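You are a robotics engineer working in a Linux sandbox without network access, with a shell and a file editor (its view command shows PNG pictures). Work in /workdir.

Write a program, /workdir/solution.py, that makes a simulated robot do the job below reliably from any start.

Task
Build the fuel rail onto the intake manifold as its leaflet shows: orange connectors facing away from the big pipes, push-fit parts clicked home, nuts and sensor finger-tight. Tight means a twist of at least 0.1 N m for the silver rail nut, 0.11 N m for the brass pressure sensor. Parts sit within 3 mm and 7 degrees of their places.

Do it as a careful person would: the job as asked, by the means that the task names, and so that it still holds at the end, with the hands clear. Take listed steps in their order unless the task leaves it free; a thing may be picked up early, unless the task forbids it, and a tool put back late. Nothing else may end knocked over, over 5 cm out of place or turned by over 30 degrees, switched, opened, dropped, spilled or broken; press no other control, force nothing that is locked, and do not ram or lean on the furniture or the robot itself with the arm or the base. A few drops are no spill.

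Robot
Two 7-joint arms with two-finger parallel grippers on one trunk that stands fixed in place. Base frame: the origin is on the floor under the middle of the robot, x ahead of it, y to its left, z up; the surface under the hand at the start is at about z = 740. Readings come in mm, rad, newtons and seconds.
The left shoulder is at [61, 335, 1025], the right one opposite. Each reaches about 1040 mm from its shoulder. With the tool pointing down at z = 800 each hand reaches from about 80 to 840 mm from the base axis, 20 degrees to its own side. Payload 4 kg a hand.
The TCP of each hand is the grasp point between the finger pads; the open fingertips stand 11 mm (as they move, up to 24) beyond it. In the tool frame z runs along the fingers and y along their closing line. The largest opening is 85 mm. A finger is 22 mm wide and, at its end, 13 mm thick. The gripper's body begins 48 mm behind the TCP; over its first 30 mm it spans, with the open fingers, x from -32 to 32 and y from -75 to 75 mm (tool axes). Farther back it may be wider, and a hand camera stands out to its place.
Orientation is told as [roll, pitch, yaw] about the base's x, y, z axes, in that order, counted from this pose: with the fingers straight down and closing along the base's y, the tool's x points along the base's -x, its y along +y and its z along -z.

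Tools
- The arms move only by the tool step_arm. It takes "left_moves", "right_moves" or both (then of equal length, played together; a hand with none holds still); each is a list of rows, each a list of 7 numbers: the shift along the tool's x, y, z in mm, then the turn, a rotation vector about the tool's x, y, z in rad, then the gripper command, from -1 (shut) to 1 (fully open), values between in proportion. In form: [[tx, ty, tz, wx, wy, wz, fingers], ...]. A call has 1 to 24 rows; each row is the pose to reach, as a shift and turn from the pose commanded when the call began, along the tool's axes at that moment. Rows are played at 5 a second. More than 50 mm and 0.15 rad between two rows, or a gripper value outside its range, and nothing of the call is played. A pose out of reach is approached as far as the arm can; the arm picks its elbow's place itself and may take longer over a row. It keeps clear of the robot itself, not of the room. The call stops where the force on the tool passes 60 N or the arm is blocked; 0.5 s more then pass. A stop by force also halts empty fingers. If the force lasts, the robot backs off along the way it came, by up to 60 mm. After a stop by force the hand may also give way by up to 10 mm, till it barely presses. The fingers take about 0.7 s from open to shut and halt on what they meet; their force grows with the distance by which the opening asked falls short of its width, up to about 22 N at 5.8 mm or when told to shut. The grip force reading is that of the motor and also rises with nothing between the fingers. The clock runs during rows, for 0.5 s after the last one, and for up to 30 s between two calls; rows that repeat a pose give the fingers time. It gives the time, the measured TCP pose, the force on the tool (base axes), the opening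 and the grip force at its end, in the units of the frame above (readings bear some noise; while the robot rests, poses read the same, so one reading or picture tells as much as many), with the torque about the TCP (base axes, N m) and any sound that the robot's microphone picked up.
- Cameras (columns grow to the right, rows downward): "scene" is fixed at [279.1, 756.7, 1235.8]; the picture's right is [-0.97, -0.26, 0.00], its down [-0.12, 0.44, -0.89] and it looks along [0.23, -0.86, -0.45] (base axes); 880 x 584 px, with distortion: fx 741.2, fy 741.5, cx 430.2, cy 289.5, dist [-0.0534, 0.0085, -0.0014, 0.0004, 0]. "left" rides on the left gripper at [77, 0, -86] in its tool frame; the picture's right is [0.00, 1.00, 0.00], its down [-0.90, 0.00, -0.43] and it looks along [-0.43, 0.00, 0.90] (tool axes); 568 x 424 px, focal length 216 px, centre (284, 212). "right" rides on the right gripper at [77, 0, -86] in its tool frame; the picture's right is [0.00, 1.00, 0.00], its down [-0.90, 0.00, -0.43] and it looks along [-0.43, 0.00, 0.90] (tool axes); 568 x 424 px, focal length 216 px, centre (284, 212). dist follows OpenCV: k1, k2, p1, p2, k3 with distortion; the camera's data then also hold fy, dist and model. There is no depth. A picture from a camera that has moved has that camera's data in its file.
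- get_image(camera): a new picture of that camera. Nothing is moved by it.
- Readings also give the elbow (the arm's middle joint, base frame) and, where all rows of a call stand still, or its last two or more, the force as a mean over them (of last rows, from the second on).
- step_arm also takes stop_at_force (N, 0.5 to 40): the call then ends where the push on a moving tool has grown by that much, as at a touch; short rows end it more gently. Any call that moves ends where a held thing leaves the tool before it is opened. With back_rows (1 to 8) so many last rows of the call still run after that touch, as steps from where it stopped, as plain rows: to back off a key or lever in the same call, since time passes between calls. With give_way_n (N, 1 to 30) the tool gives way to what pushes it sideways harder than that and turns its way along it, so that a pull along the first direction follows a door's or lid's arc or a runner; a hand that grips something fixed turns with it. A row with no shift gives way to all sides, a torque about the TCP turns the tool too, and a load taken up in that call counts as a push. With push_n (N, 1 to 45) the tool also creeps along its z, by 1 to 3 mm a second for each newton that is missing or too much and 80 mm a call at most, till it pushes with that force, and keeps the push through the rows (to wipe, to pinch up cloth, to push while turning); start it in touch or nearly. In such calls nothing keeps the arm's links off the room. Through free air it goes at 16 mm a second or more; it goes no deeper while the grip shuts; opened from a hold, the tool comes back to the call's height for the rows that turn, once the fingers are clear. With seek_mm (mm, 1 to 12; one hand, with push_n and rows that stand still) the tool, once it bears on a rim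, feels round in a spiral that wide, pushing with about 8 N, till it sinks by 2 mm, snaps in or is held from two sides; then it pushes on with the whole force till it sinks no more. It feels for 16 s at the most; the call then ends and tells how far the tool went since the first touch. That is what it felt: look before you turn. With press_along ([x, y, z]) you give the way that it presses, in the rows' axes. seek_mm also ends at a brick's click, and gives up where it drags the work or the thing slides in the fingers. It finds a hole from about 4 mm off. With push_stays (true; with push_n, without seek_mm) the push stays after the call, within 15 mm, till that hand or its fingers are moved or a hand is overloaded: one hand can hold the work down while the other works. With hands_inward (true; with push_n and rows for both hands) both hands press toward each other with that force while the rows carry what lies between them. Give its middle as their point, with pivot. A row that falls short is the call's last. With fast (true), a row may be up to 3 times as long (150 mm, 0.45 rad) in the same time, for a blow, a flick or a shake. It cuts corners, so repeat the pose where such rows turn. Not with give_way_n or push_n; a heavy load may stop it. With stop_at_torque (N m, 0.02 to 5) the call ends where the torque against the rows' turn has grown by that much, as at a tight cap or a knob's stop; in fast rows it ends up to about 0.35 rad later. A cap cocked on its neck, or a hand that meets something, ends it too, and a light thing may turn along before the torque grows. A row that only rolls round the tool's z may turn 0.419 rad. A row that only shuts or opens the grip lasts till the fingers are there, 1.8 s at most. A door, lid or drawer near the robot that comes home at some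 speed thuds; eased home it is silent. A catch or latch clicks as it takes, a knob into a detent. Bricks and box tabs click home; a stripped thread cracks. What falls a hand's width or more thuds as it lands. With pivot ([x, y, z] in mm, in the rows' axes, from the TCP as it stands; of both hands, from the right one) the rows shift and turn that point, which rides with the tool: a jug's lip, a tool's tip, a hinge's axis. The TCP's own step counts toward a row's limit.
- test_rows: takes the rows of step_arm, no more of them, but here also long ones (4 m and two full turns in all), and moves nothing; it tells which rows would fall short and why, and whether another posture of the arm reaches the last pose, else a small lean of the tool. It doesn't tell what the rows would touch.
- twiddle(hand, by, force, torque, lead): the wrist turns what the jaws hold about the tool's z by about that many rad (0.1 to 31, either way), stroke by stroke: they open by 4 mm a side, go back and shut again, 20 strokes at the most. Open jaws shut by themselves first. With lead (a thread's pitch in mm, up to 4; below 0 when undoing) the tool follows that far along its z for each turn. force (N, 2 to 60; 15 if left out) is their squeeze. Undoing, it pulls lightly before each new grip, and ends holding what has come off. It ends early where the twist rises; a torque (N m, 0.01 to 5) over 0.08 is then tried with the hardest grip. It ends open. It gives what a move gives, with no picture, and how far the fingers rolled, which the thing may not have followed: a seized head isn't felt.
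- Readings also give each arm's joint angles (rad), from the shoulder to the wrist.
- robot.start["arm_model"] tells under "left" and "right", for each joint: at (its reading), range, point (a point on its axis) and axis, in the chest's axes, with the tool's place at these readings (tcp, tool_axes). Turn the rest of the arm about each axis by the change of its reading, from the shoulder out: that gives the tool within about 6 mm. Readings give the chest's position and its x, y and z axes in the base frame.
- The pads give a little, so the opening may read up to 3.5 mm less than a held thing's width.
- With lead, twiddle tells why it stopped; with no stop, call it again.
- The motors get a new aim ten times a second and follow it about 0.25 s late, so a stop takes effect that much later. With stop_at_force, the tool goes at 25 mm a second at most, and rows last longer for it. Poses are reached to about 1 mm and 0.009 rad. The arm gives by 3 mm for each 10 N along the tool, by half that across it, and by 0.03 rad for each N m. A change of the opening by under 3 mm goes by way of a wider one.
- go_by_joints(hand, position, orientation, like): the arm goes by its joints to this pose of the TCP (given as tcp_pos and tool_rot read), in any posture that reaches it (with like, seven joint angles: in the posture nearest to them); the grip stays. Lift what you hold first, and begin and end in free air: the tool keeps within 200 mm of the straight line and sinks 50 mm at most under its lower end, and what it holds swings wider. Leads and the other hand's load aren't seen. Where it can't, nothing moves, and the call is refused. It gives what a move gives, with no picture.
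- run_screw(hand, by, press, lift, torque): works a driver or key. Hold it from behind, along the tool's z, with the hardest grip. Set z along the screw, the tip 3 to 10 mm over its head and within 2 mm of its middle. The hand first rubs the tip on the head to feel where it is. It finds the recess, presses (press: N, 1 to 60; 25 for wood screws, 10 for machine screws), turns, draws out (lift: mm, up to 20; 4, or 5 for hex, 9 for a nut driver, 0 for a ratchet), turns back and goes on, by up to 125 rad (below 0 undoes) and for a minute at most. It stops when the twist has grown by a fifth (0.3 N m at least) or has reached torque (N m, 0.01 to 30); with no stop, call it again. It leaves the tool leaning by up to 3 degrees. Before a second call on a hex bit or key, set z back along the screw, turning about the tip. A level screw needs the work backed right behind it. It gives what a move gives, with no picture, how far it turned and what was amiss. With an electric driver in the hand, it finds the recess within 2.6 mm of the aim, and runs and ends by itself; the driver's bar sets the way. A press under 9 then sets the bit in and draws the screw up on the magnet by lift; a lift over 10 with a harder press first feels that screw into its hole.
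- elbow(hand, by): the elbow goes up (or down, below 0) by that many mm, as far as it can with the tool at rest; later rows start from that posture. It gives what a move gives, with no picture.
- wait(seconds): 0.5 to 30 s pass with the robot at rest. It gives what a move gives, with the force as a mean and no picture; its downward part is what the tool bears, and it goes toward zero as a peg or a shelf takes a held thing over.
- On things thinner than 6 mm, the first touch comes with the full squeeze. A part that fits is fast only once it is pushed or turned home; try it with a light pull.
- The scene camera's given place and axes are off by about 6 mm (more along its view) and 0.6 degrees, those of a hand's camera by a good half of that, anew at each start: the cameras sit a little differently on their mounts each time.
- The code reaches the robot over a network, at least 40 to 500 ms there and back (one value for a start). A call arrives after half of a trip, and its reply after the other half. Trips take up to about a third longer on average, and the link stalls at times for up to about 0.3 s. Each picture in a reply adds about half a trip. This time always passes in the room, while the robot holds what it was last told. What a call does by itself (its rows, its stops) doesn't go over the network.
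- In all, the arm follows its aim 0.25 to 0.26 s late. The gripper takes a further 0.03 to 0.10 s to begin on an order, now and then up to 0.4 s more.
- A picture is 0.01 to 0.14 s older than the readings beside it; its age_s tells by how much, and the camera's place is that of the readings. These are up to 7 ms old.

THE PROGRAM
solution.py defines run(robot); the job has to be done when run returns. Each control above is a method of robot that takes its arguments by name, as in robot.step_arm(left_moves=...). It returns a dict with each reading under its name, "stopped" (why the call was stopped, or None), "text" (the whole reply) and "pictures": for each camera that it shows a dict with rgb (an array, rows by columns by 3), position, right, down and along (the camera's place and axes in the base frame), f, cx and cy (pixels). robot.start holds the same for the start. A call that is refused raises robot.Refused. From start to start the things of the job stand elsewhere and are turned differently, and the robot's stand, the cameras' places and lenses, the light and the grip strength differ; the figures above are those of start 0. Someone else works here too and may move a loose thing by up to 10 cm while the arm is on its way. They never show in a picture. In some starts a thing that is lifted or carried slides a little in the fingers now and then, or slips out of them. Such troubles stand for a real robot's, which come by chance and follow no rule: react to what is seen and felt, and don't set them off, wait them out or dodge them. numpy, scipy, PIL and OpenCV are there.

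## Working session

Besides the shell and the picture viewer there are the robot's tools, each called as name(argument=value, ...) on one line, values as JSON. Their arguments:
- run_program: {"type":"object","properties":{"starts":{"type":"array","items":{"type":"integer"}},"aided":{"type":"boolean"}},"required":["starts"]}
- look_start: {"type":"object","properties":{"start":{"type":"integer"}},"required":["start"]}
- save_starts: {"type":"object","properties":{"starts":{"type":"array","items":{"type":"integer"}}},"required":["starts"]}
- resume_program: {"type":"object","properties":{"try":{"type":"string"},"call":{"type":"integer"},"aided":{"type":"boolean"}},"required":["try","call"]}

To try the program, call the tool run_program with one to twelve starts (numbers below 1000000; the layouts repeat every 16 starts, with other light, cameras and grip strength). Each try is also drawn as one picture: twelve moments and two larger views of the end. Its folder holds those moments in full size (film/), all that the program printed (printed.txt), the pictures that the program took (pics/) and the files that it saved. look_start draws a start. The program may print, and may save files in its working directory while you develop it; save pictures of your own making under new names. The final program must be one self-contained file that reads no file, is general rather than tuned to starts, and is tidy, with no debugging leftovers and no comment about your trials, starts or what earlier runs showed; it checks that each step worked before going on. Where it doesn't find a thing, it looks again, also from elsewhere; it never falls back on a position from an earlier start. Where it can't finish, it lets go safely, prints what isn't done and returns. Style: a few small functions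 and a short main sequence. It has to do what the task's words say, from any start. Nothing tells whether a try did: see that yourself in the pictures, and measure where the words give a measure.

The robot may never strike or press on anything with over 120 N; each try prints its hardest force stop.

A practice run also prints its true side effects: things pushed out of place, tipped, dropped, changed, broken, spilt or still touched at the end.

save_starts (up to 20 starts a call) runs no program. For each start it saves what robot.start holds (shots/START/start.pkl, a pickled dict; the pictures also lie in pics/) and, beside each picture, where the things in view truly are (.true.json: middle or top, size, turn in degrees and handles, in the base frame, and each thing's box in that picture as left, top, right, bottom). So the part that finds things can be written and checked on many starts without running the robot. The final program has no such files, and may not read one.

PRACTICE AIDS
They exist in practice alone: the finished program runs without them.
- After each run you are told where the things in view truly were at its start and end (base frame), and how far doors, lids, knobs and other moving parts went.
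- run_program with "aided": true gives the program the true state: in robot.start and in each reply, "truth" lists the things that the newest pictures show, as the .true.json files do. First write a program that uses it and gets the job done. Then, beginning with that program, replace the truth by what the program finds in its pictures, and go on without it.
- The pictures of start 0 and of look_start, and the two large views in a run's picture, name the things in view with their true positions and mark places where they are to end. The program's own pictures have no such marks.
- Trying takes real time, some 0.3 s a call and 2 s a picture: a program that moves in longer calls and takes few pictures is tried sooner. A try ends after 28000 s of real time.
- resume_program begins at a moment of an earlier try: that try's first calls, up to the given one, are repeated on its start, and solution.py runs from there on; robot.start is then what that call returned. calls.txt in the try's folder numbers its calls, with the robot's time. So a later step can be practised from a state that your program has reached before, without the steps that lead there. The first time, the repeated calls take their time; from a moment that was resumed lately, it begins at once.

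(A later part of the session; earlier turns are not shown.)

```bash
cd /workdir; cat src/e_arm.py src/f_plan.py
```

```text
# ---------------------------------------------------------------- the arms

NO_LOAD = np.empty((0, 3))


def tool(at, yaw, lean=(0, 0)):
    """A tool pose: fingers down, camera towards `yaw`, then the wrist leant towards x and y."""
    return frame(at, (-lean[1], lean[0], 0)) @ frame(turn=(0, 0, yaw)) @ frame(turn=(pi, 0, 0))


def heading(poses):
    camera = poses[..., :2, 0] + poses[..., :2, 2] * poses[..., 2, :1] / (1.000001 - poses[..., 2, 2:3])
    return np.arctan2(camera[..., 1], camera[..., 0])


def tool_terms(pose):
    """The arguments of tool() for this pose, in one row."""
    return np.r_[pose[:3, 3], heading(pose), -pose[:2, 2] * (pi - tilt(pose)) / (norm(pose[:2, 2]) + 1e-12)]


@cache
def hand_skin(*widths):
    """Points all over the hand at these openings."""
    return np.vstack([skin(model[part], gap)[:, :3] for model in map(hand_model, widths)
                      for part, gap in ((slice(4), 2.5), (slice(4, 12), 5), (slice(12, None), 10))])


class Arm:
    HAND, POSTURE = 310, [-0.45, 0.12, 0, 1.68, 0, 1.34, 0.47]

    def __init__(self, robot, side):
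        self.robot, self.side, self.sign = robot, side, 1 if side == "left" else -1
        self.shoulder = np.array([60, 335 * self.sign, 1025])
        self.home = tool((380, 490 * self.sign, 1060), 0)
        self.mount, self.opening, self.heard = np.eye(4), 85, ""
        self.note(robot.start)

    def note(self, reply, aim=None):
        """Takes in a reply. The aim that rows count from is drawn towards the pose measured."""
        def reading(name):
            return reply[f"{self.side}_{name}"]

        self.pose = frame(reading("tcp_pos"))
        turn = Rotation.from_euler("xyz", reading("tool_rot")) * Rotation.from_euler("y", pi)
        self.pose[:3, :3] = turn.as_matrix()
        self.width, self.joints = reading("gripper_width"), reading("joint angles")
        self.heard += str(reply.get("heard"))
        if aim is None or reply["stopped"] or "out of reach" in reply["text"] or apart(aim, self.pose) > 6:
            self.aim = self.pose
        else:
            error = inv(aim) @ self.pose
            self.aim = aim @ frame(0.3 * error[:3, 3], 0.3 * rotvec(error))
        log_reply(self, reply)  #DEV
        return reply

    def call(self, control, **arguments):
        try:
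            return control(**arguments)
        except self.robot.Refused as refusal:
            raise Trouble(f"the robot refused: {refusal}") from refusal

    def is_parked(self):
        return apart(self.pose, self.home) < 15

    def is_holding(self):
        return self.opening == 0 and self.width > 4

    def stretch(self, poses):
        """From the shoulder to the wrist."""
        return poses[..., :3, 3] - self.HAND * poses[..., :3, 2] - self.shoulder

    def bearing(self, poses):
        return np.arctan2(self.stretch(poses)[..., 1], self.stretch(poses)[..., 0])

    def strain(self, poses):
        """How awkward poses are for this arm; infinite where they are out of reach."""
        length, bearing = norm(self.stretch(poses), axis=-1), self.bearing(poses)
        twist = abs(wrap(heading(poses) - bearing))
        within = (length > 300) & (length < 710) & (bearing * self.sign > -1.2)
        within &= twist < 2.75 - 0.4 * (pi - tilt(poses))
        return np.where(within, 0.04 * twist ** 2 + ((length - 480) / 400) ** 2 + ((length - 500) / 260) ** 4, np.inf)

    def eased(self, pose):
        """The pose, with the wrist leant towards the shoulder as far as the arm's length asks."""
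        for _ in range(30):
            if norm(self.stretch(pose)) < 718:
                break
            axis = np.cross(pose[:3, 2], self.stretch(pose))
            pose = pose @ frame(turn=0.015 * axis @ pose[:3, :3] / norm(axis))
        return pose

    def path(self, goals, step):
        """Poses from here through the goals in straight lines, turning the way the wrist allows."""
        def unwound(pose, middle):
            terms = tool_terms(pose)
            terms[3] = middle + wrap(terms[3] - middle)
            return terms

        path = [unwound(self.aim, self.bearing(self.aim) - self.sign * self.joints[6])]
        for goal in map(self.eased, goals):
            change = unwound(goal, self.bearing(goal)) - path[-1]
            count = int(max(norm(change[:3]) / step, (abs(change[3]) + norm(change[4:])) / 0.13)) + 1
            path += list(np.linspace(path[-1], path[-1] + change, count + 1)[1:])
        return [tool(terms[:3], terms[3], terms[4:]) for terms in path[1:]]

    def play(self, poses, **options):
        steps = [inv(self.aim) @ pose for pose in poses]
        rows = [[*map(float, (*step[:3, 3], *rotvec(step), self.opening / 42.5 - 1))] for step in steps]
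        return self.note(self.call(self.robot.step_arm, **{f"{self.side}_moves": rows}, **options), poses[-1])

    def go(self, *goals, step=45, **options):
        """Moves through the goals; returns why it stopped early, if it did."""
        path = self.path(goals, step)
        for first in range(0, len(path), 24):
            reply = self.play(path[first:first + 24], **options)
            if reply["stopped"] or "out of reach" in reply["text"]:
                return reply["stopped"] or "out of reach"

    def feel(self, goal, force, step=5):
        """Moves slowly till the push grows by this force; returns how far above the goal it ends."""
        stopped = self.go(goal, step=step, stop_at_force=force)
        if stopped and "force" not in stopped:
            raise Trouble(stopped)
        return self.pose[2, 3] - goal[2, 3]

    def vantage(self, pose, relief, load=NO_LOAD):
        """The pose, raised till the hand, at any opening, and its load have room."""
        pose = self.eased(pose)
        return raised(pose, relief.lack(apply(pose, np.vstack([hand_skin(0, 40, 85), load]))).max(initial=0))

    def travel(self, goal, relief, load=NO_LOAD):
        """Goes up, across and down to the goal, as low as the relief allows for the hand and its load.
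        The hand crosses upright, since a leaning one may flip the wrist over."""
        points = np.vstack([hand_skin(round(self.width)), load])
        for is_retry in (False, True):
            if is_retry or not (len(load) or -1.4 < self.joints[2] < 0.8):
                self.unwind()
            way = [self.aim, goal]
            if apart(*way) > 60 or norm(rotvec(inv(self.aim) @ goal)) > 0.2:
                way[1:1] = [tool(pose[:3, 3], heading(pose)) for pose in way if tilt(pose) < pi - 0.25]
            height = max(pose[2, 3] + relief.lack(apply(pose, points)).max() for pose in self.path(way, 15))
            way = [raised(pose, max(height - pose[2, 3], 0)) for pose in way] + [goal]
            turns = [pose for last, pose in zip([self.aim, *way], way) if norm(pose - last) > 0.05]
            stopped = self.go(*np.repeat(turns, 2, 0), step=25 if is_retry or len(load) else 45)
            if stopped and stopped != "out of reach":
                raise Trouble(f"the {self.side} hand did not get through: {stopped}")
            if apart(self.pose, goal) < 6:
                return
        raise OutOfReach(f"the {self.side} hand fell short")

    def unwind(self):
        """Goes home and takes the usual posture there, with the elbow up and the wrist bent down."""
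        log("UNWIND", self.side, self.joints)  #DEV
        self.go(raised(self.aim, self.home[2, 3] - self.aim[2, 3]))
        self.go(self.home)
        self.note(self.call(self.robot.go_by_joints, hand=self.side, position=self.home[:3, 3].tolist(),
                            orientation=[0, 0, pi], like=self.POSTURE))

    def grip(self, opening):
        if opening != self.opening:
            self.opening, aim = opening, self.aim
            self.play([aim])
            self.aim = aim

    def twiddle(self, angle):
        """Screws on what is between the fingers; tells whether it came tight."""
        reply = self.note(self.call(self.robot.twiddle, hand=self.side, by=angle, lead=PITCH, torque=TIGHT))
        self.opening = self.width
        return "torque asked for" in str(reply["stopped"])

    def look(self):
        reply = self.robot.get_image(camera=self.side)
        picture, self.heard = reply["pictures"][self.side], self.heard + str(reply.get("heard"))
        reply.get("heard") and log("  HEARD IN LOOK", reply["heard"])  #DEV
        log_view(self, picture)  #DEV
        return View(picture, self.mount, placed(hand_model(self.width), self.pose))


# ---------------------------------------------------------------- planning grasps

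Thing = namedtuple("Thing", "kind pose")
Move = namedtuple("Move", "arm hold width goal tightness")
TURNS = np.arange(24) * pi / 12
SPUN = frames("z", TURNS[:, None])
SPARE, TOUCHING, BACK = 8, 20, frame((0, 0, -35))


def awkwardness(tools):
    """The cost of a hand's slant; infinite if it leans too far or closes too steeply."""
    lean, cant = pi - tilt(tools), abs(tools[..., 2, 1])
    return np.where((lean < 1.1) & (cant < 0.55), 0.5 * lean + 0.4 * lean ** 2 + 2 * cant, np.inf)


def before(pose, by=25):
    """From where the fingers slide in to a grasp: as nearly from above as the plane of the pads allows."""
    way = pose[2, :3] * (1, 0, 1)
    return pose @ frame(by * way / norm(way))


def cheapest(costs, surcharge):
    """The index with about the least cost plus surcharge, or None, and that sum. Works out few surcharges."""
    best, least = None, TOUCHING
    for index in np.argsort(costs):
        if costs[index] + 0.1 >= least:
            break
        if (total := costs[index] + surcharge(index)) < least:
            best, least = index, total
    return best, least


def even_terms(thing):
    """Evenly spaced grasps, as rows of: which grip, spin round it, lean, and shift along and into the pads."""
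    rows = []
    for rank, (spot, _, _, spins) in enumerate(GRIPS[thing.kind]):
        x, y = (thing.pose @ spot)[2, :2]
        rows += product([rank], spins or np.arctan2(y, x) + TURNS, TURNS, (0, -6, 6), [0])
    return np.array(rows)[grasps(thing, np.array(rows))[2] < np.inf]


def grasps(thing, terms):
    """For rows of terms: the tool's poses in the thing's frame, the widths and the costs."""
    rank, spin, lean, along, into = terms.T
    spots, widths, depths = (np.array([grip[k] for grip in GRIPS[thing.kind]])[rank.astype(int)] for k in range(3))
    holds = spots @ frames("ZYX", np.c_[spin, lean, pi + 0 * spin])
    holds[:, :3, 3] += along[:, None] * holds[:, :3, 0] + (into + depths - fingertip(widths))[:, None] * holds[:, :3, 2]
    return holds, widths, awkwardness(thing.pose @ holds) + 0.3 * rank + 0.06 * np.hypot(along, into)


class Planner:
    """Finds grasps that keep the hand clear of the solids, both where a thing is and where it goes."""

    def __init__(self, bench, solids):
        self.arms, self.failed = bench.arms, bench.failed_grasps
        self.relief, self.known = Relief(solids, bench.level, (0, 1, 2, 3, 5)), {}

    def tightness(self, pose, width):
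        """The cost of the lack of room round the open hand; over TOUCHING by how much of it would touch."""
        key = (*np.round(pose[:3] * [50, 50, 50, 3]).flat, width)
            for stride in (15, 1):
                lack = self.relief.lack(apply(pose, hand_skin(min(width + SPARE, 85))[::stride]))
                if lack[0].max() > 0:
                    break
            touch = (stride * lack[0].clip(0, 4).sum()) ** 0.5 / 4
            self.known[key] = TOUCHING + touch if touch else (1.5, 0.8, 0.4, 0.2, 0)[(lack[1:].max(1) < 0).sum()]

    def pick_cost(self, thing, hold, width):
        """The tightness of a grasp and of the way in to it, and more if one like it has just failed."""
        pose = thing.pose @ hold
        cost = self.tightness(pose, width)
        if cost < TOUCHING and abs(pose[2, 1]) > 0.05:
            cost = max(cost, self.tightness(before(pose), width))
        fouls = cost < TOUCHING and clearance(apply(inv(hold), body(thing.kind)), hand_model(width)[:6]) < -0.7
        alike = np.array([pose[:3, 1] @ failed[:3, 1] for failed in self.failed if apart(pose, failed) < 25])
        return cost + TOUCHING * fouls + (2 * alike ** 8 + alike ** 7).sum()

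    def difficulty(self, thing, terms):
        """The cost of the best of these grasps."""
        holds, widths, costs = grasps(thing, terms)
        return cheapest(costs, lambda k: self.pick_cost(thing, holds[k], widths[k]))[1]

    def options(self, thing):
        """Yields the terms of the even grasps if a small part has an easy one, then with others bred from them."""
        brood = [even_terms(thing)]
        if thing.kind in PARTS and self.difficulty(thing, brood[0]) < 0.75:
            yield brood[0]
        has_spins = np.array([bool(grip[3]) for grip in GRIPS[thing.kind]])
        for size in (1, 1, 0.7, 0.7, 0.5, 0.3):
            costs = [cost + (cost < np.inf and self.pick_cost(thing, hold, width))
                     for hold, width, cost in zip(*grasps(thing, brood[-1]))]
            ranked, ranks = brood[-1][np.argsort(costs)], range(len(has_spins))
            terms = np.vstack([ranked[ranked[:, 0] == rank][:40 // len(ranks)] for rank in ranks]).repeat(10, 0)
            steps = size * DICE.normal(0, (0, 0.1, 0.1, 2, 2), terms.shape)
            steps[has_spins[terms[:, 0].astype(int)], 1] = 0
            brood.append((terms + steps).clip((0, -99, -99, -8.5, -3), (9, 99, 99, 8.5, 8)))
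        yield np.vstack(brood)

    def move(self, thing, terms, goals):
        """The easiest move of the thing to one of the goals by one of these grasps, or None."""
        @cache
        def at_start(pick):
            return self.pick_cost(thing, holds[pick], widths[pick])

        def at_both_ends(index):
            _, pick, goal = np.unravel_index(index, totals.shape)
            if at_start(pick) >= TOUCHING:
                return TOUCHING
            return at_start(pick) + max(self.tightness(ends[pick, goal] @ way, widths[pick]) for way in (frame(), BACK))

        terms = terms[(terms[:, 0] < FIRM) | (abs(tilt(goals[0]) - tilt(thing.pose)) < 0.6)]
        if not len(terms):
            return None
        holds, widths, costs = grasps(thing, terms)
        ends = np.array(goals) @ holds[:, None]
        totals = np.array([(costs + arm.strain(thing.pose @ holds) + 0.1 * arm.is_parked())[:, None]
                           + awkwardness(ends) + 0.5 * arm.strain(raised(ends, 30)) for arm in self.arms])
        best, _ = cheapest(totals.ravel(), at_both_ends)
        if best is not None:
            side, pick, goal = np.unravel_index(best, totals.shape)
            return Move(self.arms[side], holds[pick], widths[pick], goals[goal], at_start(pick))
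```

```bash
cd /workdir; cat src/g_bench.py; cat src/dev_log.py
```

```text
# ---------------------------------------------------------------- what lies where

RACK_VIEWS = [((-30, 45, 170), 0), ((0, 130, 150), -pi / 2), ((0, -40, 150), pi / 2), ((50, 45, 170), 0, (-0.4, 0)),
              ((-45, 45, 140), 0, (0.55, 0))]
SURVEY = {"left": [(-105, 60), (30, 60), (170, 80), (150, 250), (20, 250), (-105, 240)],
          "right": [(-105, -90), (30, -90), (170, -80), (130, -240), (20, -240), (-105, -240)]}


def pieces_of(things):
    return [piece for kind, pose in things for piece in placed(MODELS[kind], pose)]


def is_sure(kind, fit):
    """Whether a likeness is good enough; black and silver are common, so such things need more."""
    return fit > (0.4 if kind in ("grommet", "nut", "rail") else 0.3)


class Bench:
    """Keeps track of the things by looking at them with the two hands."""

    def __init__(self, robot):
        self.arms = [Arm(robot, "left"), Arm(robot, "right")]
        self.pose, self.manifold, self.loose, self.fitted = frame((420, 50, 740)), None, [], []
        self.failed_grasps, self.reliefs = [], {}

    @property
    def level(self):
        return self.pose[2, 3]

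    def assembly(self):
        return MANIFOLD + pieces_of(self.fitted)

    def missing(self, kind):
        """The seats for this kind that are still empty."""
        return [frame(place) for place in STEPS[kind].seats
                if all(thing.kind != kind or norm(thing.pose[:3, 3] - place) > 5 for thing in self.fitted)]

    def count(self, sound):
        return sum(arm.heard.count(sound) for arm in self.arms)

    def unclicked(self):
        """How many of the fitted push-fit parts have been heard to pop out and not to snap in again."""
        return sum(STEPS[kind].fastening == "click" for kind, _ in self.fitted) - self.count("snap") + self.count("pop")

    def is_by_seat(self, thing):
        """Whether a loose thing is stuck on its way to a seat."""
        offsets = [(inv(self.manifold @ seat) @ thing.pose)[:3, 3] for seat in self.missing(thing.kind)]
        return any(norm(offset[:2]) < 8 and offset[2] > -4 for offset in offsets)

    def is_new(self, kind, pose):
        """Whether no thing of this kind, loose or fitted, is known to be there."""
        known = self.loose + [Thing(thing.kind, self.manifold @ thing.pose) for thing in self.fitted]
        return all(other.kind != kind or norm(middle(kind, pose) - middle(*other)) > 10 for other in known)

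    def but(self, *things):
        """The loose things other than these."""
        return [other for other in self.loose if all(other is not thing for thing in things)]

    def solids(self, *without):
        """The things and the fixtures. Till the manifold is found, a block stands for it."""
        if self.manifold is None:
            return placed([*FIXTURES, block(0, 285, -260, 260, 125)], self.pose)
        return placed(FIXTURES, self.pose) + placed(self.assembly(), self.manifold) + pieces_of(self.but(*without))

    def obstacles(self, *without):
        """The solids, and the neighbours' kit where no part lies in its place."""
        points = np.vstack([apply(pose, body(kind)) for kind, pose in self.loose] + [np.zeros(3)])
        kit = [piece for piece in placed(KIT, self.pose) if clearance(points, [piece]) > -3]
        return self.solids(*without) + kit

    def relief(self):
        """What the hands keep over on their way: all that is known, and room for unseen small parts."""
        solids = self.obstacles()
        key = np.array([piece.pose for piece in solids]).tobytes()
        if key not in self.reliefs:
            self.reliefs = {key: Relief(solids, self.level + 40, [13])}
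        return self.reliefs[key]

    def travel(self, arm, goal, *load):
        """Parks the other arm, then takes this one to the goal."""
        for other in self.arms:
            if other is not arm and not other.is_parked():
                other.travel(other.home, self.relief())
        arm.travel(goal, self.relief(), *load)

    def set_fingers(self, arm, opening):
        """Changes the empty hand's opening, high enough to touch nothing."""
        if opening != arm.opening and apart(free := arm.vantage(arm.aim, self.relief()), arm.aim) > 5:
            arm.go(free, step=25)
        arm.grip(opening)

    def look_from(self, arm, poses):
        """Pictures from the poses, each raised till the hand has room, or from as near as the arm gets."""
        views = []
        for pose in poses:
            with suppress(OutOfReach):
                self.travel(arm, arm.vantage(pose, self.relief()))
            views.append(arm.look())
        return views

    def calibrate(self):
        """Finds the rack, and measures on it the bench's pose and how each camera sits."""
        views, holes = [], [(RACK_TOP, 5.5, [(0, y) for y in RACK_HOLES])]
        for spot in ((370, 100), (440, 220), (440, -20), (300, 100)):
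            views += self.look_from(self.arms[0], [tool((*spot, 1000), 0)])
            found, score = find_by_holes(holes, views, self.pose, 0, 5, np.arange(-0.5, 0.5, 0.008))
            if score > 0.6:
                break
        else:
            raise Trouble("the rack was not found")
        self.pose = found
        for arm in self.arms:
            for shift in (0, 20, -20):
                views = self.look_from(arm, [self.pose @ frame((0, shift, 0)) @ tool(*terms) for terms in RACK_VIEWS])
                mount, pose, agreement = calibrate(views, self.pose)
                log("CALIBRATED", mount[:3, 3], pstr(pose), agreement)  #DEV
                if agreement > 0.6 and norm(mount[:3, 3]) < 20:
                    break
            else:
                raise Trouble(f"the {arm.side} camera could not be calibrated")
            arm.mount, self.pose = mount, pose

    def survey(self, offset=0):
        """Looks over the whole bench and finds anew all that is not fitted yet."""
        views = []
        for arm in sorted(self.arms, key=Arm.is_parked):
            self.set_fingers(arm, 85)
            spots = np.add(SURVEY[arm.side], offset)
            views += self.look_from(arm, [self.pose @ tool((*spot, 165), 0) for spot in spots])
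        self.find_manifold(views)
        self.loose = list(filter(self.is_by_seat, self.loose))
        if self.wanted("rail"):
            self.find_rail(views)
        for kind in ("injector", "damper", "sensor", "spacer", "cap", "grommet", "nut"):
            if self.wanted(kind):
                self.find_parts(kind, views)
        log("SURVEY", pstr(self.manifold), *(f"\n   {k} {pstr(p)}" for k, p in self.loose))  #DEV

    def wanted(self, kind):
        """How many of this kind are neither fitted nor found."""
        return len(self.missing(kind)) - sum(thing.kind == kind for thing in self.loose)

    def fit_manifold(self, pose, views, others=()):
        return refine(self.assembly(), pose, views, np.array([2, 2, 0.2, 0.001, 0.001, 0.02]), others=others)

    def follow_manifold(self, views, others):
        """Takes up the little that the manifold has slid; `others` may hide it in part."""
        pose, agreement = self.fit_manifold(self.manifold, views, others)
        log("  manifold", (inv(self.manifold) @ pose)[:3, 3], 1000 * rotvec(inv(self.manifold) @ pose)[2], agreement)  #DEV
        if agreement < 0.35:
            raise Trouble("the manifold is not where it was")
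        self.manifold = pose

    def find_manifold(self, views):
        pose, _ = find_by_holes([(52, 18, [(x, 42) for x in BOSSES])], views, self.pose, 0)
        poses = [pose, pose @ frame((0, 84, 0), (0, 0, pi))] + [self.manifold] * (self.manifold is not None)
        pose, agreement = fittest(self.fit_manifold(pose, views) for pose in poses)
        log("manifold agreement", agreement)  #DEV
        if agreement < 0.45:
            raise Trouble("the manifold was not found")
        self.manifold = pose

    def fit_rail(self, pose, views):
        doubt = np.array([2, 2, 1, 0.03, 0.005, 0.02])
        return refine(RAIL, pose, views, doubt, others=placed(self.assembly(), self.manifold))

    def find_rail(self, views):
        holes = [(20, 5.6, [(x, 0) for x in PORTS]), (9.7, 4.5, [(x, STUD_Y) for x in STUDS])]
        pose, fit = fittest(self.fit_rail(find_by_holes(holes, views, self.pose, z)[0], views) for z in (22, 34))
        log("rail agreement", fit)  #DEV
        if is_sure("rail", fit):
            self.loose.append(Thing("rail", pose))

    def locate(self, kind, spot, views, others, is_thorough=False):
        """The best pose and fit for a part at the spot, on the bench or on a ledge of what is under it."""
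        tops = [top for top in (8, RACK_TOP) if clearance([*spot[:2], self.level + top - 1], others) < 0]
        pose, fit = fittest(locate(kind, spot, views, others, self.level + top, is_thorough) for top in [0] + tops[-1:])
        return pose, fit - 0.15 * (clearance(middle(kind, pose), placed(KIT, self.pose)) < 0)

    def find_parts(self, kind, views):
        """Adds the best likenesses of this kind to the loose things, as many as are still wanted."""
        found, solids = [], self.solids()
        for spot in patches(kind, views, self.pose):
            taken = [piece for pose, fit in found if fit > 0.4 for piece in placed(PARTS[kind][:1], pose)]
            is_free = clearance(spot, solids) > (-6 if kind == "injector" else 1) and clearance(spot, taken) > 5
            if is_free and spot[0] > self.pose[0, 3] - 165:
                pose, fit = self.locate(kind, spot, views, solids)
                found.append((pose, fit * self.is_new(kind, pose)))
            if sum(is_sure(kind, fit - 0.12) for _, fit in found) >= self.wanted(kind) or len(found) > 25:
                break
        for pose, fit in sorted(found, key=lambda found: -found[1]):
            if is_sure(kind, fit) and self.wanted(kind) and self.is_new(kind, pose):
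                self.loose.append(Thing(kind, pose))
                log("  found", kind, fit)  #DEV

    def close_views(self, arm, spot, yaw):
        """Three pictures of the spot from near by, with the camera on a side that sees it."""
        def trio(index):
            above = tool((*spot[:2], max(spot[2] + 55, self.level + 80)), yaws[index])
            return [arm.vantage(above @ frame(shift), relief) for shift in ((0, -60, 0), (0, 60, 0), (30, 0, 0))]

        def drawback(index):
            return sum(2 * hidden(spot[None], apply(pose, CAMERA), solids)[0] + (pose[2, 3] - spot[2]) / 150 - 0.35
                       for pose in trio(index))

        yaws, relief = yaw + TURNS[::3], self.relief()
        solids = [piece for piece in near(spot, self.solids(), 150) if clearance(spot, [piece]) > 4]
        twists = abs(wrap(yaws - arm.bearing(tool(spot, 0))))
        return self.look_from(arm, trio(cheapest(0.3 * abs(wrap(yaws - yaw)) + 9 * (twists > 2.6), drawback)[0]))

    def recognise(self, thing, views):
        """The thing's pose and fit in these views; it is sought afresh unless it is where it was."""
        kind, others = thing.kind, self.solids(thing)
        if kind == "rail":
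            return self.fit_rail(thing.pose, views)
        spot = apply(thing.pose, PARTS[kind][0].pose[:3, 3])
        turn = 0.003 if kind != "injector" and abs(thing.pose[2, 2]) > 0.999 else 0.1
        pose, fit = polish(kind, thing.pose, views, near(spot, others, 100), (2, 2, 1, turn, turn, 0.2))
        if fit > 0.6 or self.is_by_seat(thing):
            return pose, fit
        return fittest([(pose, fit - 0.01), self.locate(kind, spot, views, others, True)])

    def examine(self, thing, arm, yaw):
        """Looks closely at a loose thing and its neighbours; returns the thing as it truly lies."""
        spot = middle(*thing)
        views = self.close_views(arm, spot, yaw)
        pose, fit = self.recognise(thing, views)
        if fit < 0.5:
            views += self.close_views(arm, spot, heading(arm.pose) + pi)
            pose, fit = self.recognise(thing, views)
        log("EXAMINE", thing.kind, pstr(thing.pose), "->", pstr(pose), fit)  #DEV
        self.loose = self.but(thing)
        if not is_sure(thing.kind, fit):
            raise Trouble(f"no {thing.kind} lies where one was seen")
        self.loose.append(Thing(thing.kind, pose))
        for index, other in enumerate(self.loose[:-1]):
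            if other.kind != "rail" and clearance(spot, pieces_of([other])) < 30:
                pose, fit = self.recognise(other, views)
                self.loose[index] = Thing(other.kind, pose) if fit > 0.4 else other
                log("  neighbour", other.kind, pstr(other.pose), "->", pstr(pose), fit)  #DEV
        return self.loose[-1]

    def inspect(self, arm, kind, seat):
        """Looks for a thing on its seat, from more sides unless it is plainly there. Adds it to the loose
        things as it is found, and tells whether it sits as it should."""
        def sight(views, heights):
            self.follow_manifold(views, pieces_of([thing]))
            poses, others = (raised(self.manifold @ seat, height) for height in heights), self.solids(thing)
            pose, fit = fittest(self.fit_rail(pose, views) if kind == "rail" else
                                polish(kind, pose, views, others, (0.4, 0.4, 2, 0.03, 0.03, 0.2)) for pose in poses)
            off = inv(self.manifold @ seat) @ pose
            log("CHECK", kind, len(views), pstr(off), fit, self.unclicked())  #DEV
            slant = norm(rotvec(off)) if kind in KEYED else tilt(off)
            return pose, fit > 0.25 and norm(off[:3, 3]) < 2.5 and slant < 0.075

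        thing = Thing(kind, self.manifold @ seat)
        self.loose.append(thing)
        pose, sits = sight([arm.look()], [0])
        if not sits:
            views = self.close_views(arm, middle(*thing), np.arctan2(-self.manifold[1, 1], -self.manifold[0, 1]))
            pose, sits = sight(views, range(0, STEPS[kind].entry + 3, 3))
        self.loose[-1] = Thing(kind, pose)
        return sits


import pickle, time
J7=[0]; LOG=open('log.txt','w',buffering=1); JOINTS=open('joints.txt','w',buffering=1); CALLS=[0]; TAG=['']
def log(*a): print(*[np.round(x,2).tolist() if isinstance(x,np.ndarray) else round(float(x),3) if isinstance(x,(float,np.floating)) else x for x in a],file=LOG)
def pstr(T): return '[%.1f %.1f %.1f] tilt %.1f yaw %.1f'%(*T[:3,3],np.degrees(tilt(T)),np.degrees(np.arctan2(T[1,0],T[0,0])))
def log_reply(s,r):
    k=s.side+'_'; CALLS[0]+=1
    ex={a:b for a,b in r.items() if not(a.startswith(('stopped in','left_','right_','chest')) or 'joints allow' in a or a in('text','pictures','truth','t','arm_model')) and b is not None}
    t=tool_terms(s.pose)
    log('  #%d'%(CALLS[0]-2),s.side[0],r['t'],'[%.1f %.1f %.1f] h%.2f'%tuple(t[:4]),'l%.2f,%.2f'%tuple(t[4:]) if norm(t[4:])>.015 else '','w',s.width,'F',r[k+'contact_force'],*(('M',r[k+'moment']) if J7[0] else ('Mz',r[k+'moment'][2])),ex or '')
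    print(CALLS[0]-2,s.sign,*s.pose[:3].ravel().round(3),*r[k+'joint angles'],*r[k+'elbow'],file=JOINTS)
def log_view(s,pic):
    CALLS[0]+=1
    pickle.dump(dict(pic=pic,pose=s.pose,w=s.width,mount=s.mount,side=s.side),open('v%04d.pkl'%(CALLS[0]-2),'wb'))
    log('  #%d'%(CALLS[0]-2),'look',s.side[0])
```

```bash
cd /workdir; cat src/h_job.py
```

```text
# ---------------------------------------------------------------- routes

def stopovers(bench, thing):
    """Groups of poses for putting a thing down on the way: upright ones first, then lying ones."""
    kind, solids = thing.kind, bench.obstacles(thing)
    if kind == "rail":
        turn = (0, 0, np.copysign(pi / 2, thing.pose[1, 0]))
        poses = [bench.pose @ frame((x, y, 22), turn) for x in (-60, 230, 242) for y in range(-60, 61, 30)]
        poses.sort(key=lambda pose: apart(pose, thing.pose))
        return [[pose] for pose in poses if clearance(apply(pose, body(kind)), solids) > 2.5]
    spots, places = apply(bench.pose, list(product((-85, -65), range(-190, 220, 20), [5]))), []
    merit = distances(spots, solids).min(0).clip(None, 60) - abs(spots[:, 1]) / 20
    for _ in range(3):
        places.append(spots[merit.argmax(), :2])
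        merit[norm(spots[:, :2] - places[-1], axis=1) < 90] = -np.inf
    rolls = (0, pi) if kind == "injector" else TURNS
    groups = [[(*place, yaw, 0, 0) for yaw in TURNS] for place in places if kind != "injector"]
    groups += [[(*place, yaw, RESTS[kind][-1], roll) for roll in rolls]
               for place in places for yaw in pi / 4 * np.array([2, 6, 3, 5])]
    groups = [resting(kind, np.array(group), bench.level) for group in groups]
    groups = [group for group in groups if clearance(apply(group[0], body(kind)), solids) > 8]
    holes = [bench.pose @ frame((0, y, RACK_TOP - 10)) for y in RACK_HOLES if kind == "injector"]
    rack = [hole @ turn for hole in holes if clearance(apply(hole, (0, 0, 55)), solids) > 15 for turn in SPUN[::2]]
    return [rack] + groups if rack else groups


def effort(moves):
    return sum(move.tightness + 0.3 for move in moves) if moves else np.inf


def is_roomy(moves):
    return moves and max(move.tightness for move in moves) < 0.5


def chain(planner, thing, terms, stages, limit):
    """The moves of least effort, if it is below the limit, that take a thing through the stages, each of
    which is a choice of groups of poses."""
    best, (groups, *later) = [], stages
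    if thing.kind in KEYED and not later:
        terms = terms[terms[:, 0] == 0]
    for goals in groups:
        if is_roomy(best) or limit < 0.3 * len(stages):
            break
        if move := planner.move(thing, terms, goals):
            there = Thing(thing.kind, move.goal)
            rest = later and chain(planner, there, even_terms(there), later, limit - effort([move]))
            if len(rest) == len(later) and effort([move, *rest]) < limit:
                best, limit = [move, *rest], effort([move, *rest]) - 0.15
    return best


def route(bench, thing):
    """The moves that bring a thing to a seat with the least effort, or none."""
    turns = SPUN[:1] if thing.kind in KEYED else SPUN
    seats = [[bench.manifold @ seat @ turn for seat in bench.missing(thing.kind) for turn in turns]]
    planner, stops, best = Planner(bench, bench.obstacles(thing)), stopovers(bench, thing), []
    lying = [group for group in stops if tilt(group[0]) > 0.1]
    for terms in planner.options(thing):
        for stages in ([seats], [stops, seats], [lying, stops, seats]):
            best = chain(planner, thing, terms, stages, effort(best) - 0.15) or best
            if is_roomy(best):
                return best
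    return best


def aside(bench, thing):
    """A move that takes a thing to a stopover, or None."""
    planner = Planner(bench, bench.obstacles(thing))
    groups = [group for group in stopovers(bench, thing) if apart(group[0], thing.pose) > 50]
    moves = (planner.move(thing, terms, group) for terms in planner.options(thing) for group in groups)
    return next(filter(None, moves), None)


def difficulty(bench, thing, solids):
    planner = Planner(bench, solids)
    return planner.difficulty(thing, next(planner.options(thing)))


def blockers(bench, thing):
    """The loose parts without which the thing would be much easier to take, the nearest first."""
    def gap(other):
        return distances(apply(thing.pose, body(thing.kind)), pieces_of([other])).min()

    close = sorted((other for other in bench.but(thing) if other.kind in PARTS and gap(other) < 60), key=gap)
    aim = difficulty(bench, thing, bench.obstacles(thing)) - 0.7
    if not close or difficulty(bench, thing, bench.obstacles(thing, *close)) > aim:
        return []
    return [other for other in close if difficulty(bench, thing, bench.obstacles(thing, other)) < aim] or close


# ---------------------------------------------------------------- handling

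# Rounds of small sideways offsets at which a thing is tried in its hole.
NUDGES = [[(0, 0)] * 2 + [(r * np.cos(a), r * np.sin(a)) for a in np.arange(count) * 2 * pi / count + r]
          for r, count in ((0.9, 4), (1.7, 7), (2.6, 9))]


def take(bench, thing, move):
    """Picks the thing up; returns its pose in the tool's frame."""
    arm, at = move.arm, thing.pose @ move.hold
    log("TAKE", thing.kind, arm.side, move.width, "lean", np.degrees(pi - tilt(at)), np.degrees(pi - tilt(move.goal @ move.hold)), "T", move.tightness, pstr(move.goal))  #DEV
    bench.set_fingers(arm, min(move.width + SPARE, 85))
    bench.travel(arm, raised(before(at), 20))
    arm.go(before(at), before(at, 8), step=5, stop_at_force=4)
    if arm.feel(at, 4, 2) > 2.5:
        raise Trouble(f"the fingers met something beside the {thing.kind}")
    arm.grip(0)
    if not move.width - 5 < arm.width < move.width + 2.5:
        raise Trouble(f"the fingers did not shut on the {thing.kind}")
    held = inv(move.hold)
    held[[0, 2], 3] += (inv(arm.pose) @ at)[[0, 2], 3]
    if arm.feel(raised(arm.aim, 30), 15) < -8:
        raise Trouble(f"the {thing.kind} is stuck")
    bench.loose = bench.but(thing)
    return held


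def draw_in(bench, arm, load):
    """Brings a load from near the front edge in over the bench, before it is carried far or high."""
    inner = bench.pose[0, 3] - 40
    if (offset := inner - apply(arm.aim, load)[:, 0].mean()) > 20:
        upright = tool(arm.aim[:3, 3] + (offset, 0, 0), heading(arm.aim))
        bench.travel(arm, arm.vantage(upright, bench.relief(), load), load)


def carry(bench, arm, kind, held, pose):
    """Brings the held thing to the pose and looks at it; returns how it sits in the fingers by then."""
    width = arm.width
    bench.travel(arm, pose @ inv(held), apply(held, body(kind)))
    if arm.width < max(width - 5, 4):
        raise Trouble(f"the {kind} slipped out")
    view = arm.look()
    about = frame(apply(arm.pose, (0, 0, 18)), rotvec(arm.pose))
    doubt = np.array([1, 1, 1, 0.03, 0.02, 0.02] if kind == "rail" else [0.5, 0.1, 4, 0.005, 0.08, 0.005])
    seen, agreement = refine(MODELS[kind], arm.pose @ held, [view], doubt, about, view.hand[:8], (6, 4, 2, 1.5))
    change = inv(about) @ seen @ inv(arm.pose @ held) @ about
    log("  inhand", change[:3, 3], np.degrees(rotvec(change)), agreement)  #DEV
    is_in_full_view = kind in KEYED and held[2, 2] < -0.9
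    has_slid = norm(change[:3, 3]) > 2 or norm(rotvec(change)) > 0.08
    return inv(arm.pose) @ seen if (is_in_full_view or has_slid) and agreement > 0.35 else held, view


def enter(bench, arm, kind, held, pose, entry, inside, pace=1.5):
    """Brings the held thing to `entry` above the pose and lowers it, pecking round until it gets below
    `inside`. Returns the tool's pose for where it went in."""
    is_seat = bench.is_by_seat(Thing(kind, pose))
    for nudges in NUDGES:
        held, view = carry(bench, arm, kind, held, raised(pose, entry + 8))
        if is_seat:
            seat = inv(bench.manifold) @ pose
            bench.follow_manifold([view], view.hand[:8] + placed(MODELS[kind], arm.pose @ held))
            pose = bench.manifold @ seat
        height = entry
        for nudge in nudges:
            goal = frame((*nudge, 0)) @ pose @ inv(held)
            arm.go(raised(goal, height + 2))
            height = arm.feel(raised(goal, -1), 3, pace) - 1
            log("  peck", np.array(nudge), height, (arm.pose @ held - pose)[:2, 3])  #DEV
            if height < inside:
                return goal
            arm.go(raised(arm.aim, 3))
    raise Trouble(f"the {kind} found no way in")


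def let_go(arm, width):
    arm.grip(min(width + SPARE, 85))
    arm.feel(arm.aim @ BACK, 10)


def put_down(bench, kind, held, move):
    """Puts the held thing down; an injector in the rack then drops to the bottom of its hole."""
    entry = Relief(bench.obstacles(), bench.level, [1]).lack(apply(move.goal, body(kind))).max(initial=2)
    enter(bench, move.arm, kind, held, move.goal, entry, 6)
    let_go(move.arm, move.width)
    thing = Thing(kind, move.goal.copy())
    if kind == "injector" and tilt(thing.pose) < 0.1 and not bench.is_by_seat(thing):
        thing.pose[2, 3] = bench.level + RACK_TOP - 22
    bench.loose.append(thing)


def press(bench, thing, forces):
    """Pushes on a seated part with the shut fingertips, with each force in turn till something snaps in.
    An injector under the rail is pushed by its connector, towards its foot."""
    spots = [frame((0, 0, body(thing.kind)[:, 2].max()))]
    if thing.kind == "injector" and not bench.missing("rail"):
        spots = [frame((0, -19, 58), (lean, 0, 0)) @ frame((0, -out, 0)) for lean in (0.4, 0.25) for out in (4, 7)]
    ends = np.vstack([thing.pose @ spot @ SPUN[::2] @ frame((0, 0, fingertip(0)), (pi, 0, 0)) for spot in spots])
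    costs = np.array([arm.strain(ends) + 0.1 * arm.is_parked() + np.arange(len(ends)) / 60 for arm in bench.arms])
    planner, snaps = Planner(bench, bench.obstacles()), bench.count("snap")
    best, _ = cheapest(costs.ravel(), lambda k: planner.tightness(ends[k % len(ends)] @ frame((0, 0, -6)), 0))
    log("PRESS", thing.kind, pstr(thing.pose), best, _)  #DEV
    if best is not None:
        arm, end = bench.arms[best // len(ends)], ends[best % len(ends)]
        bench.set_fingers(arm, 0)
        bench.travel(arm, end @ frame((0, 0, -20)))
        arm.feel(end @ frame((0, 0, -4)), 3)
        for force in forces:
            if bench.count("snap") == snaps:
                arm.feel(end @ frame((0, 0, 15)), force, 1)
                log("  press", force, arm.pose[2, 3] - end[2, 3], bench.unclicked())  #DEV
        arm.go(end @ frame((0, 0, -20)))


def secure(bench):
    """Presses the push-fit parts, gently at first, till those that have popped out have snapped in again."""
    for force, (kind, seat) in product((6, 9, 12, 12), bench.fitted):
        if STEPS[kind].fastening == "click" and bench.unclicked() > 0:
            press(bench, Thing(kind, bench.manifold @ seat), [force])


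def screw(arm, kind, pose, height):
    """Turns the part, which stands this high over its seat, by its flats; tells whether it came tight."""
    spot, width, depth, _ = GRIPS[kind][0]
    at = tool(apply(pose @ spot, (0, 0, fingertip(width) - depth)), arm.bearing(arm.pose))
    arm.grip(width + SPARE)
    if tilt(arm.pose) < pi - 0.1:
        arm.go(raised(arm.aim, 25), raised(at, height + 25))
    for stint in range(4):
        arm.feel(raised(at, max(height - stint * 4 * PITCH, 3)), 5)
        if arm.twiddle(4 * 2 * pi):
            log("  tight at", arm.pose[2, 3] - at[2, 3])  #DEV
            return True
    return False


def install(bench, kind, held, move):
    """Fits the held thing to its seat and checks that it is there and fast."""
    arm, (_, *way_in, fastening), seat = move.arm, STEPS[kind], inv(bench.manifold) @ move.goal
    snaps = bench.count("snap")
    goal = enter(bench, arm, kind, held, move.goal, *way_in)
    is_fast = fastening != "thread" or screw(arm, kind, bench.manifold @ seat, arm.pose[2, 3] - goal[2, 3])
    for force in (8, 12):
        if fastening == "click" and bench.count("snap") == snaps:
            arm.feel(raised(goal, -6), force, 1.5)
            log("  push", arm.pose[2, 3] - goal[2, 3])  #DEV
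    let_go(arm, move.width)
    if fastening == "click" and bench.count("snap") == snaps:
        bench.loose.append(Thing(kind, bench.manifold @ seat))
        press(bench, bench.loose[-1], (18, 28, 40))
        bench.loose.pop()
        is_fast = bench.count("snap") > snaps
    if not (bench.inspect(arm, kind, seat) and is_fast):
        raise Trouble(f"the {kind} is not home")
    bench.loose.pop()
    bench.fitted.append(Thing(kind, seat))


def transfer(bench, thing, move, finish):
    """Takes a thing and finishes the move with it. If that fails, the thing is put back and the grasp is marked."""
    bench.failed_grasps.append(thing.pose @ move.hold)
    held = take(bench, thing, move)
    try:
        draw_in(bench, move.arm, apply(held, body(thing.kind)))
        finish(bench, thing.kind, held, move)
    except Trouble:
        if move.arm.is_holding():
            move.arm.feel(raised(move.arm.aim, 30), 25)
            put_down(bench, thing.kind, held, move._replace(goal=thing.pose))
        raise
    bench.failed_grasps = []


def set_aside(bench, thing):
    """Moves a thing to a stopover; tells whether there was a way."""
    move = aside(bench, thing)
    if move:
        thing = bench.examine(thing, move.arm, heading(thing.pose @ move.hold))
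        move = aside(bench, thing)
    if move:
        log("ASIDE", thing.kind)  #DEV
        transfer(bench, thing, move, put_down)
    return bool(move)


# ---------------------------------------------------------------- the job

def make_room(bench):
    """Sets aside a part that would be hard to get at when its turn comes; tells whether there was one."""
    built = []
    for kind, step in STEPS.items():
        built += pieces_of((kind, bench.manifold @ frame(place)) for place in step.seats)
        for thing in bench.loose:
            if thing.kind == kind != "rail" and near(middle(*thing), built, 130):
                later = difficulty(bench, thing, bench.obstacles(*bench.loose) + built)
                if later > 0.9 and later > difficulty(bench, thing, bench.obstacles(thing)) + 0.6:
                    return set_aside(bench, thing)
    return False


def advance(bench, kind):
    """Makes the next move towards fitting a part of this kind; tells whether any is still missing."""
    things = [thing for thing in reversed(bench.loose) if thing.kind == kind]
    if not things:
        raise Trouble(f"no {kind} is in sight")
    plans = ((thing, route(bench, thing)) for thing in sorted(things, key=lambda thing: tilt(thing.pose) > 0.3))
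    thing, moves = next((plan for plan in plans if plan[1]), (things[0], None))
    if moves:
        thing = bench.examine(thing, moves[0].arm, heading(thing.pose @ moves[0].hold))
        moves = route(bench, thing)
    if (not moves or moves[0].tightness > 0.5) and any(set_aside(bench, other) for other in blockers(bench, thing)):
        return True
    if not moves:
        raise Trouble(f"there is no way to move the {kind}")
    transfer(bench, thing, moves[0], install if len(moves) == 1 else put_down)
    return bool(bench.missing(kind))


def free_hands(bench):
    """Lowers what a hand still holds till it touches, lets go and draws back."""
    for arm in bench.arms:
        if arm.is_holding():
            arm.go(raised(arm.aim, bench.level - arm.pose[2, 3]), step=5, stop_at_force=3)
        if not arm.is_parked():
            arm.grip(min(arm.width + SPARE, 85))
            arm.go(arm.aim @ BACK, step=5, stop_at_force=10)


def repeat(bench, step, *arguments):
    """Repeats a step while it has more to do, looking the bench over again after each setback."""
    setbacks, is_in_doubt = 0, False
    for _ in range(40):
        try:
            if is_in_doubt:
                free_hands(bench)
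                bench.survey(25 * (-1) ** setbacks)
            is_in_doubt = False
            if not step(bench, *arguments):
                return
        except Trouble as trouble:
            setbacks, is_in_doubt = setbacks + 1, True
            log("TROUBLE", trouble)  #DEV
            if setbacks > 7:
                raise
    raise Trouble("the work made no headway")


def run(robot):
    bench = Bench(robot)
    try:
        bench.calibrate()
        repeat(bench, Bench.survey)
        repeat(bench, make_room)
        for kind in STEPS:
            repeat(bench, advance, kind)
            repeat(bench, secure)
        if bench.unclicked() > 0:
            print("Not done: a push-fit part has popped out and was not heard to click home again.")
    except Trouble as trouble:
        print(f"Stopped: {trouble}. Not fitted:", ", ".join(kind for kind in STEPS for _ in bench.missing(kind)))
        with suppress(Trouble):
            free_hands(bench)
    for arm in bench.arms:
        with suppress(Trouble):
            bench.travel(arm, arm.home)
```

```bash
cd /workdir; ./sm.sh 028_start88 200 | cut -c1-220 | head -150; ls runs/028_start88 | head -30; cat dev/v.py; cat sm.sh lg.sh mk.sh final.sh
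```

```text
SURVEY [517.2 52.9 739.7] tilt 0.0 yaw 91.7 
EXAMINE spacer [509.9 334.7 739.4] tilt 0.0 yaw 127.8 -> [509.8 334.4 739.7] tilt 0.1 yaw 68.2 0.475
TAKE spacer left 18 lean 0.084 0.016 T 0.0 [480.4 147.9 804.7] tilt 0.0 yaw 46.7
CHECK spacer 1 [0.1 0.1 0.2] tilt 0.5 yaw 0.1 0.441 0
UNWIND right [0.929, 0.953, -0.213, 1.089, 0.192, 1.117, -0.049]
EXAMINE spacer [325.3 230.0 739.6] tilt 0.1 yaw -156.6 -> [324.9 230.0 739.1] tilt 0.1 yaw -156.2 0.753
TAKE spacer right 18 lean 0.071 0.069 T 0.0 [486.1 -44.1 804.6] tilt 0.1 yaw 166.8
CHECK spacer 1 [-0.0 -0.2 -0.7] tilt 1.2 yaw -0.1 0.619 0
EXAMINE grommet [275.1 281.5 739.5] tilt 0.0 yaw -55.1 -> [274.6 282.1 739.7] tilt 0.0 yaw -55.1 0.848
TAKE grommet right 18 lean 14.977 15.065 T 0.0 [521.5 -90.5 759.9] tilt 0.1 yaw 16.6
HEARD #205 thud
TROUBLE the right hand did not get through: stopped in row 22 (right hand): the held thing left the tool; the commanded pose is now the measured one
SURVEY [517.1 52.8 739.6] tilt 0.0 yaw 91.6 
EXAMINE grommet [411.0 113.7 739.6] tilt 0.0 yaw 21.1 -> [411.0 114.0 739.8] tilt 0.0 yaw 29.6 0.488
TAKE grommet left 18 lean 0.036 0.035 T 0.0 [513.0 196.8 760.5] tilt 0.0 yaw 31.6
CHECK grommet 1 [-0.1 -0.0 0.5] tilt 0.3 yaw -0.0 0.533 0
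EXAMINE grommet [525.5 295.9 739.5] tilt 0.0 yaw 0.0 -> [525.9 295.8 739.6] tilt 0.0 yaw 0.1 0.704
TAKE grommet left 18 lean 0.033 0.081 T 0.0 [515.7 100.6 760.8] tilt 0.1 yaw -13.3
CHECK grommet 1 [-0.0 -0.1 0.1] tilt 0.2 yaw -0.0 0.598 0
EXAMINE grommet [336.6 -9.8 739.8] tilt 0.0 yaw 8.5 -> [336.4 -10.2 739.8] tilt 0.0 yaw 8.4 0.741
TAKE grommet left 18 lean 0.041 0.063 T 0.0 [518.6 4.8 760.8] tilt 0.1 yaw 76.8
CHECK grommet 1 [-0.2 -0.1 0.1] tilt 0.7 yaw -0.0 0.502 0
TROUBLE no grommet is in sight
SURVEY [517.1 53.0 739.7] tilt 0.0 yaw 91.7 
TROUBLE no grommet is in sight
SURVEY [517.1 52.8 739.7] tilt 0.1 yaw 91.6 
TROUBLE no grommet is in sight
SURVEY [517.0 52.8 739.7] tilt 0.0 yaw 91.7 
EXAMINE grommet [389.0 -226.5 739.8] tilt 0.0 yaw 6.1 -> [388.6 -226.5 739.8] tilt 0.0 yaw 6.1 0.396
TROUBLE no grommet lies where one was seen
SURVEY [517.2 53.0 739.7] tilt 0.0 yaw 91.7 
TROUBLE no grommet is in sight
SURVEY [517.2 52.9 739.7] tilt 0.0 yaw 91.7 
TROUBLE no grommet is in sight
SURVEY [517.2 53.0 739.6] tilt 0.0 yaw 91.7 
TROUBLE no grommet is in sight
calls.txt
film
film.png
joints.txt
log.txt
pics
printed.txt
solution.py
v0005.pkl
v0007.pkl
v0009.pkl
v0012.pkl
v0014.pkl
v0016.pkl
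v0019.pkl
v0021.pkl
v0024.pkl
v0026.pkl
v0028.pkl
v0030.pkl
v0032.pkl
v0034.pkl
v0036.pkl
v0038.pkl
v0040.pkl
v0043.pkl
v0045.pkl
v0047.pkl
v0049.pkl
v0051.pkl
exec(open('/workdir/dev/lib.py').read())
# v.py run scale cols n[@half] ... : crops round the fingertips (or @x,y,z,half)
d=glob.glob('/workdir/runs/'+sys.argv[1]+'*')[0]; sc=float(sys.argv[2]); ims=[]
for a in sys.argv[4:]:
    n,_,c=a.partition('@'); v=load(d+'/v%04d.pkl'%int(n)); c=list(map(float,c.split(','))) if c else None
    ims.append(draw(v,[],sc,None if not c else (apply(v.tool,(0,0,35)) if len(c)==1 else c[:3],c[-1])))
sheet(ims,int(sys.argv[3]))
#!/bin/bash
# sm.sh RUN_startN: the story of a try
sed -E "s/^  (#[0-9]+) .*'heard': '([^']*)'.*/HEARD \1 \2/" runs/$1/log.txt | grep -E "^(TROUBLE|PRESS|  press|HEARD|CHECK|  tight|ASIDE|  push|TAKE|EXAMINE|SURVEY|UNWIND)" | cut -c1-${2:-130}
#!/bin/bash
# lg.sh RUN_startN [from] [width]: compact log
tail -n +${2:-1} runs/$1/log.txt | sed -E "s/; the commanded pose[^\"']*//g; s/stopped in row ([0-9]+) \((left|right) hand\): the force on the tool changed by as much as was asked/STOP\1/; s/, 'stopped in row.*//; s/'stopped': //; s/ Mz -?0\.0[012]? / /; s/F \[-?[01]\.[0-9], -?[01]\.[0-9], -?[01]\.[0-9]\]//; s/, /,/g; s/  +/ /g" | cut -c1-${3:-260}
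#!/bin/bash
# mk.sh extra.py... : dev build of solution.py
cat src/[a-y]_*.py src/dev_log.py "$@" > solution.py; python3 -m py_compile solution.py && rm -rf __pycache__
#!/bin/bash
# final.sh: the program without my logging
cat src/[a-y]_*.py | grep -v '#DEV' > ${1:-solution.py}; python3 -m py_compile ${1:-solution.py} && rm -rf __pycache__ /tmp/__pycache__
```

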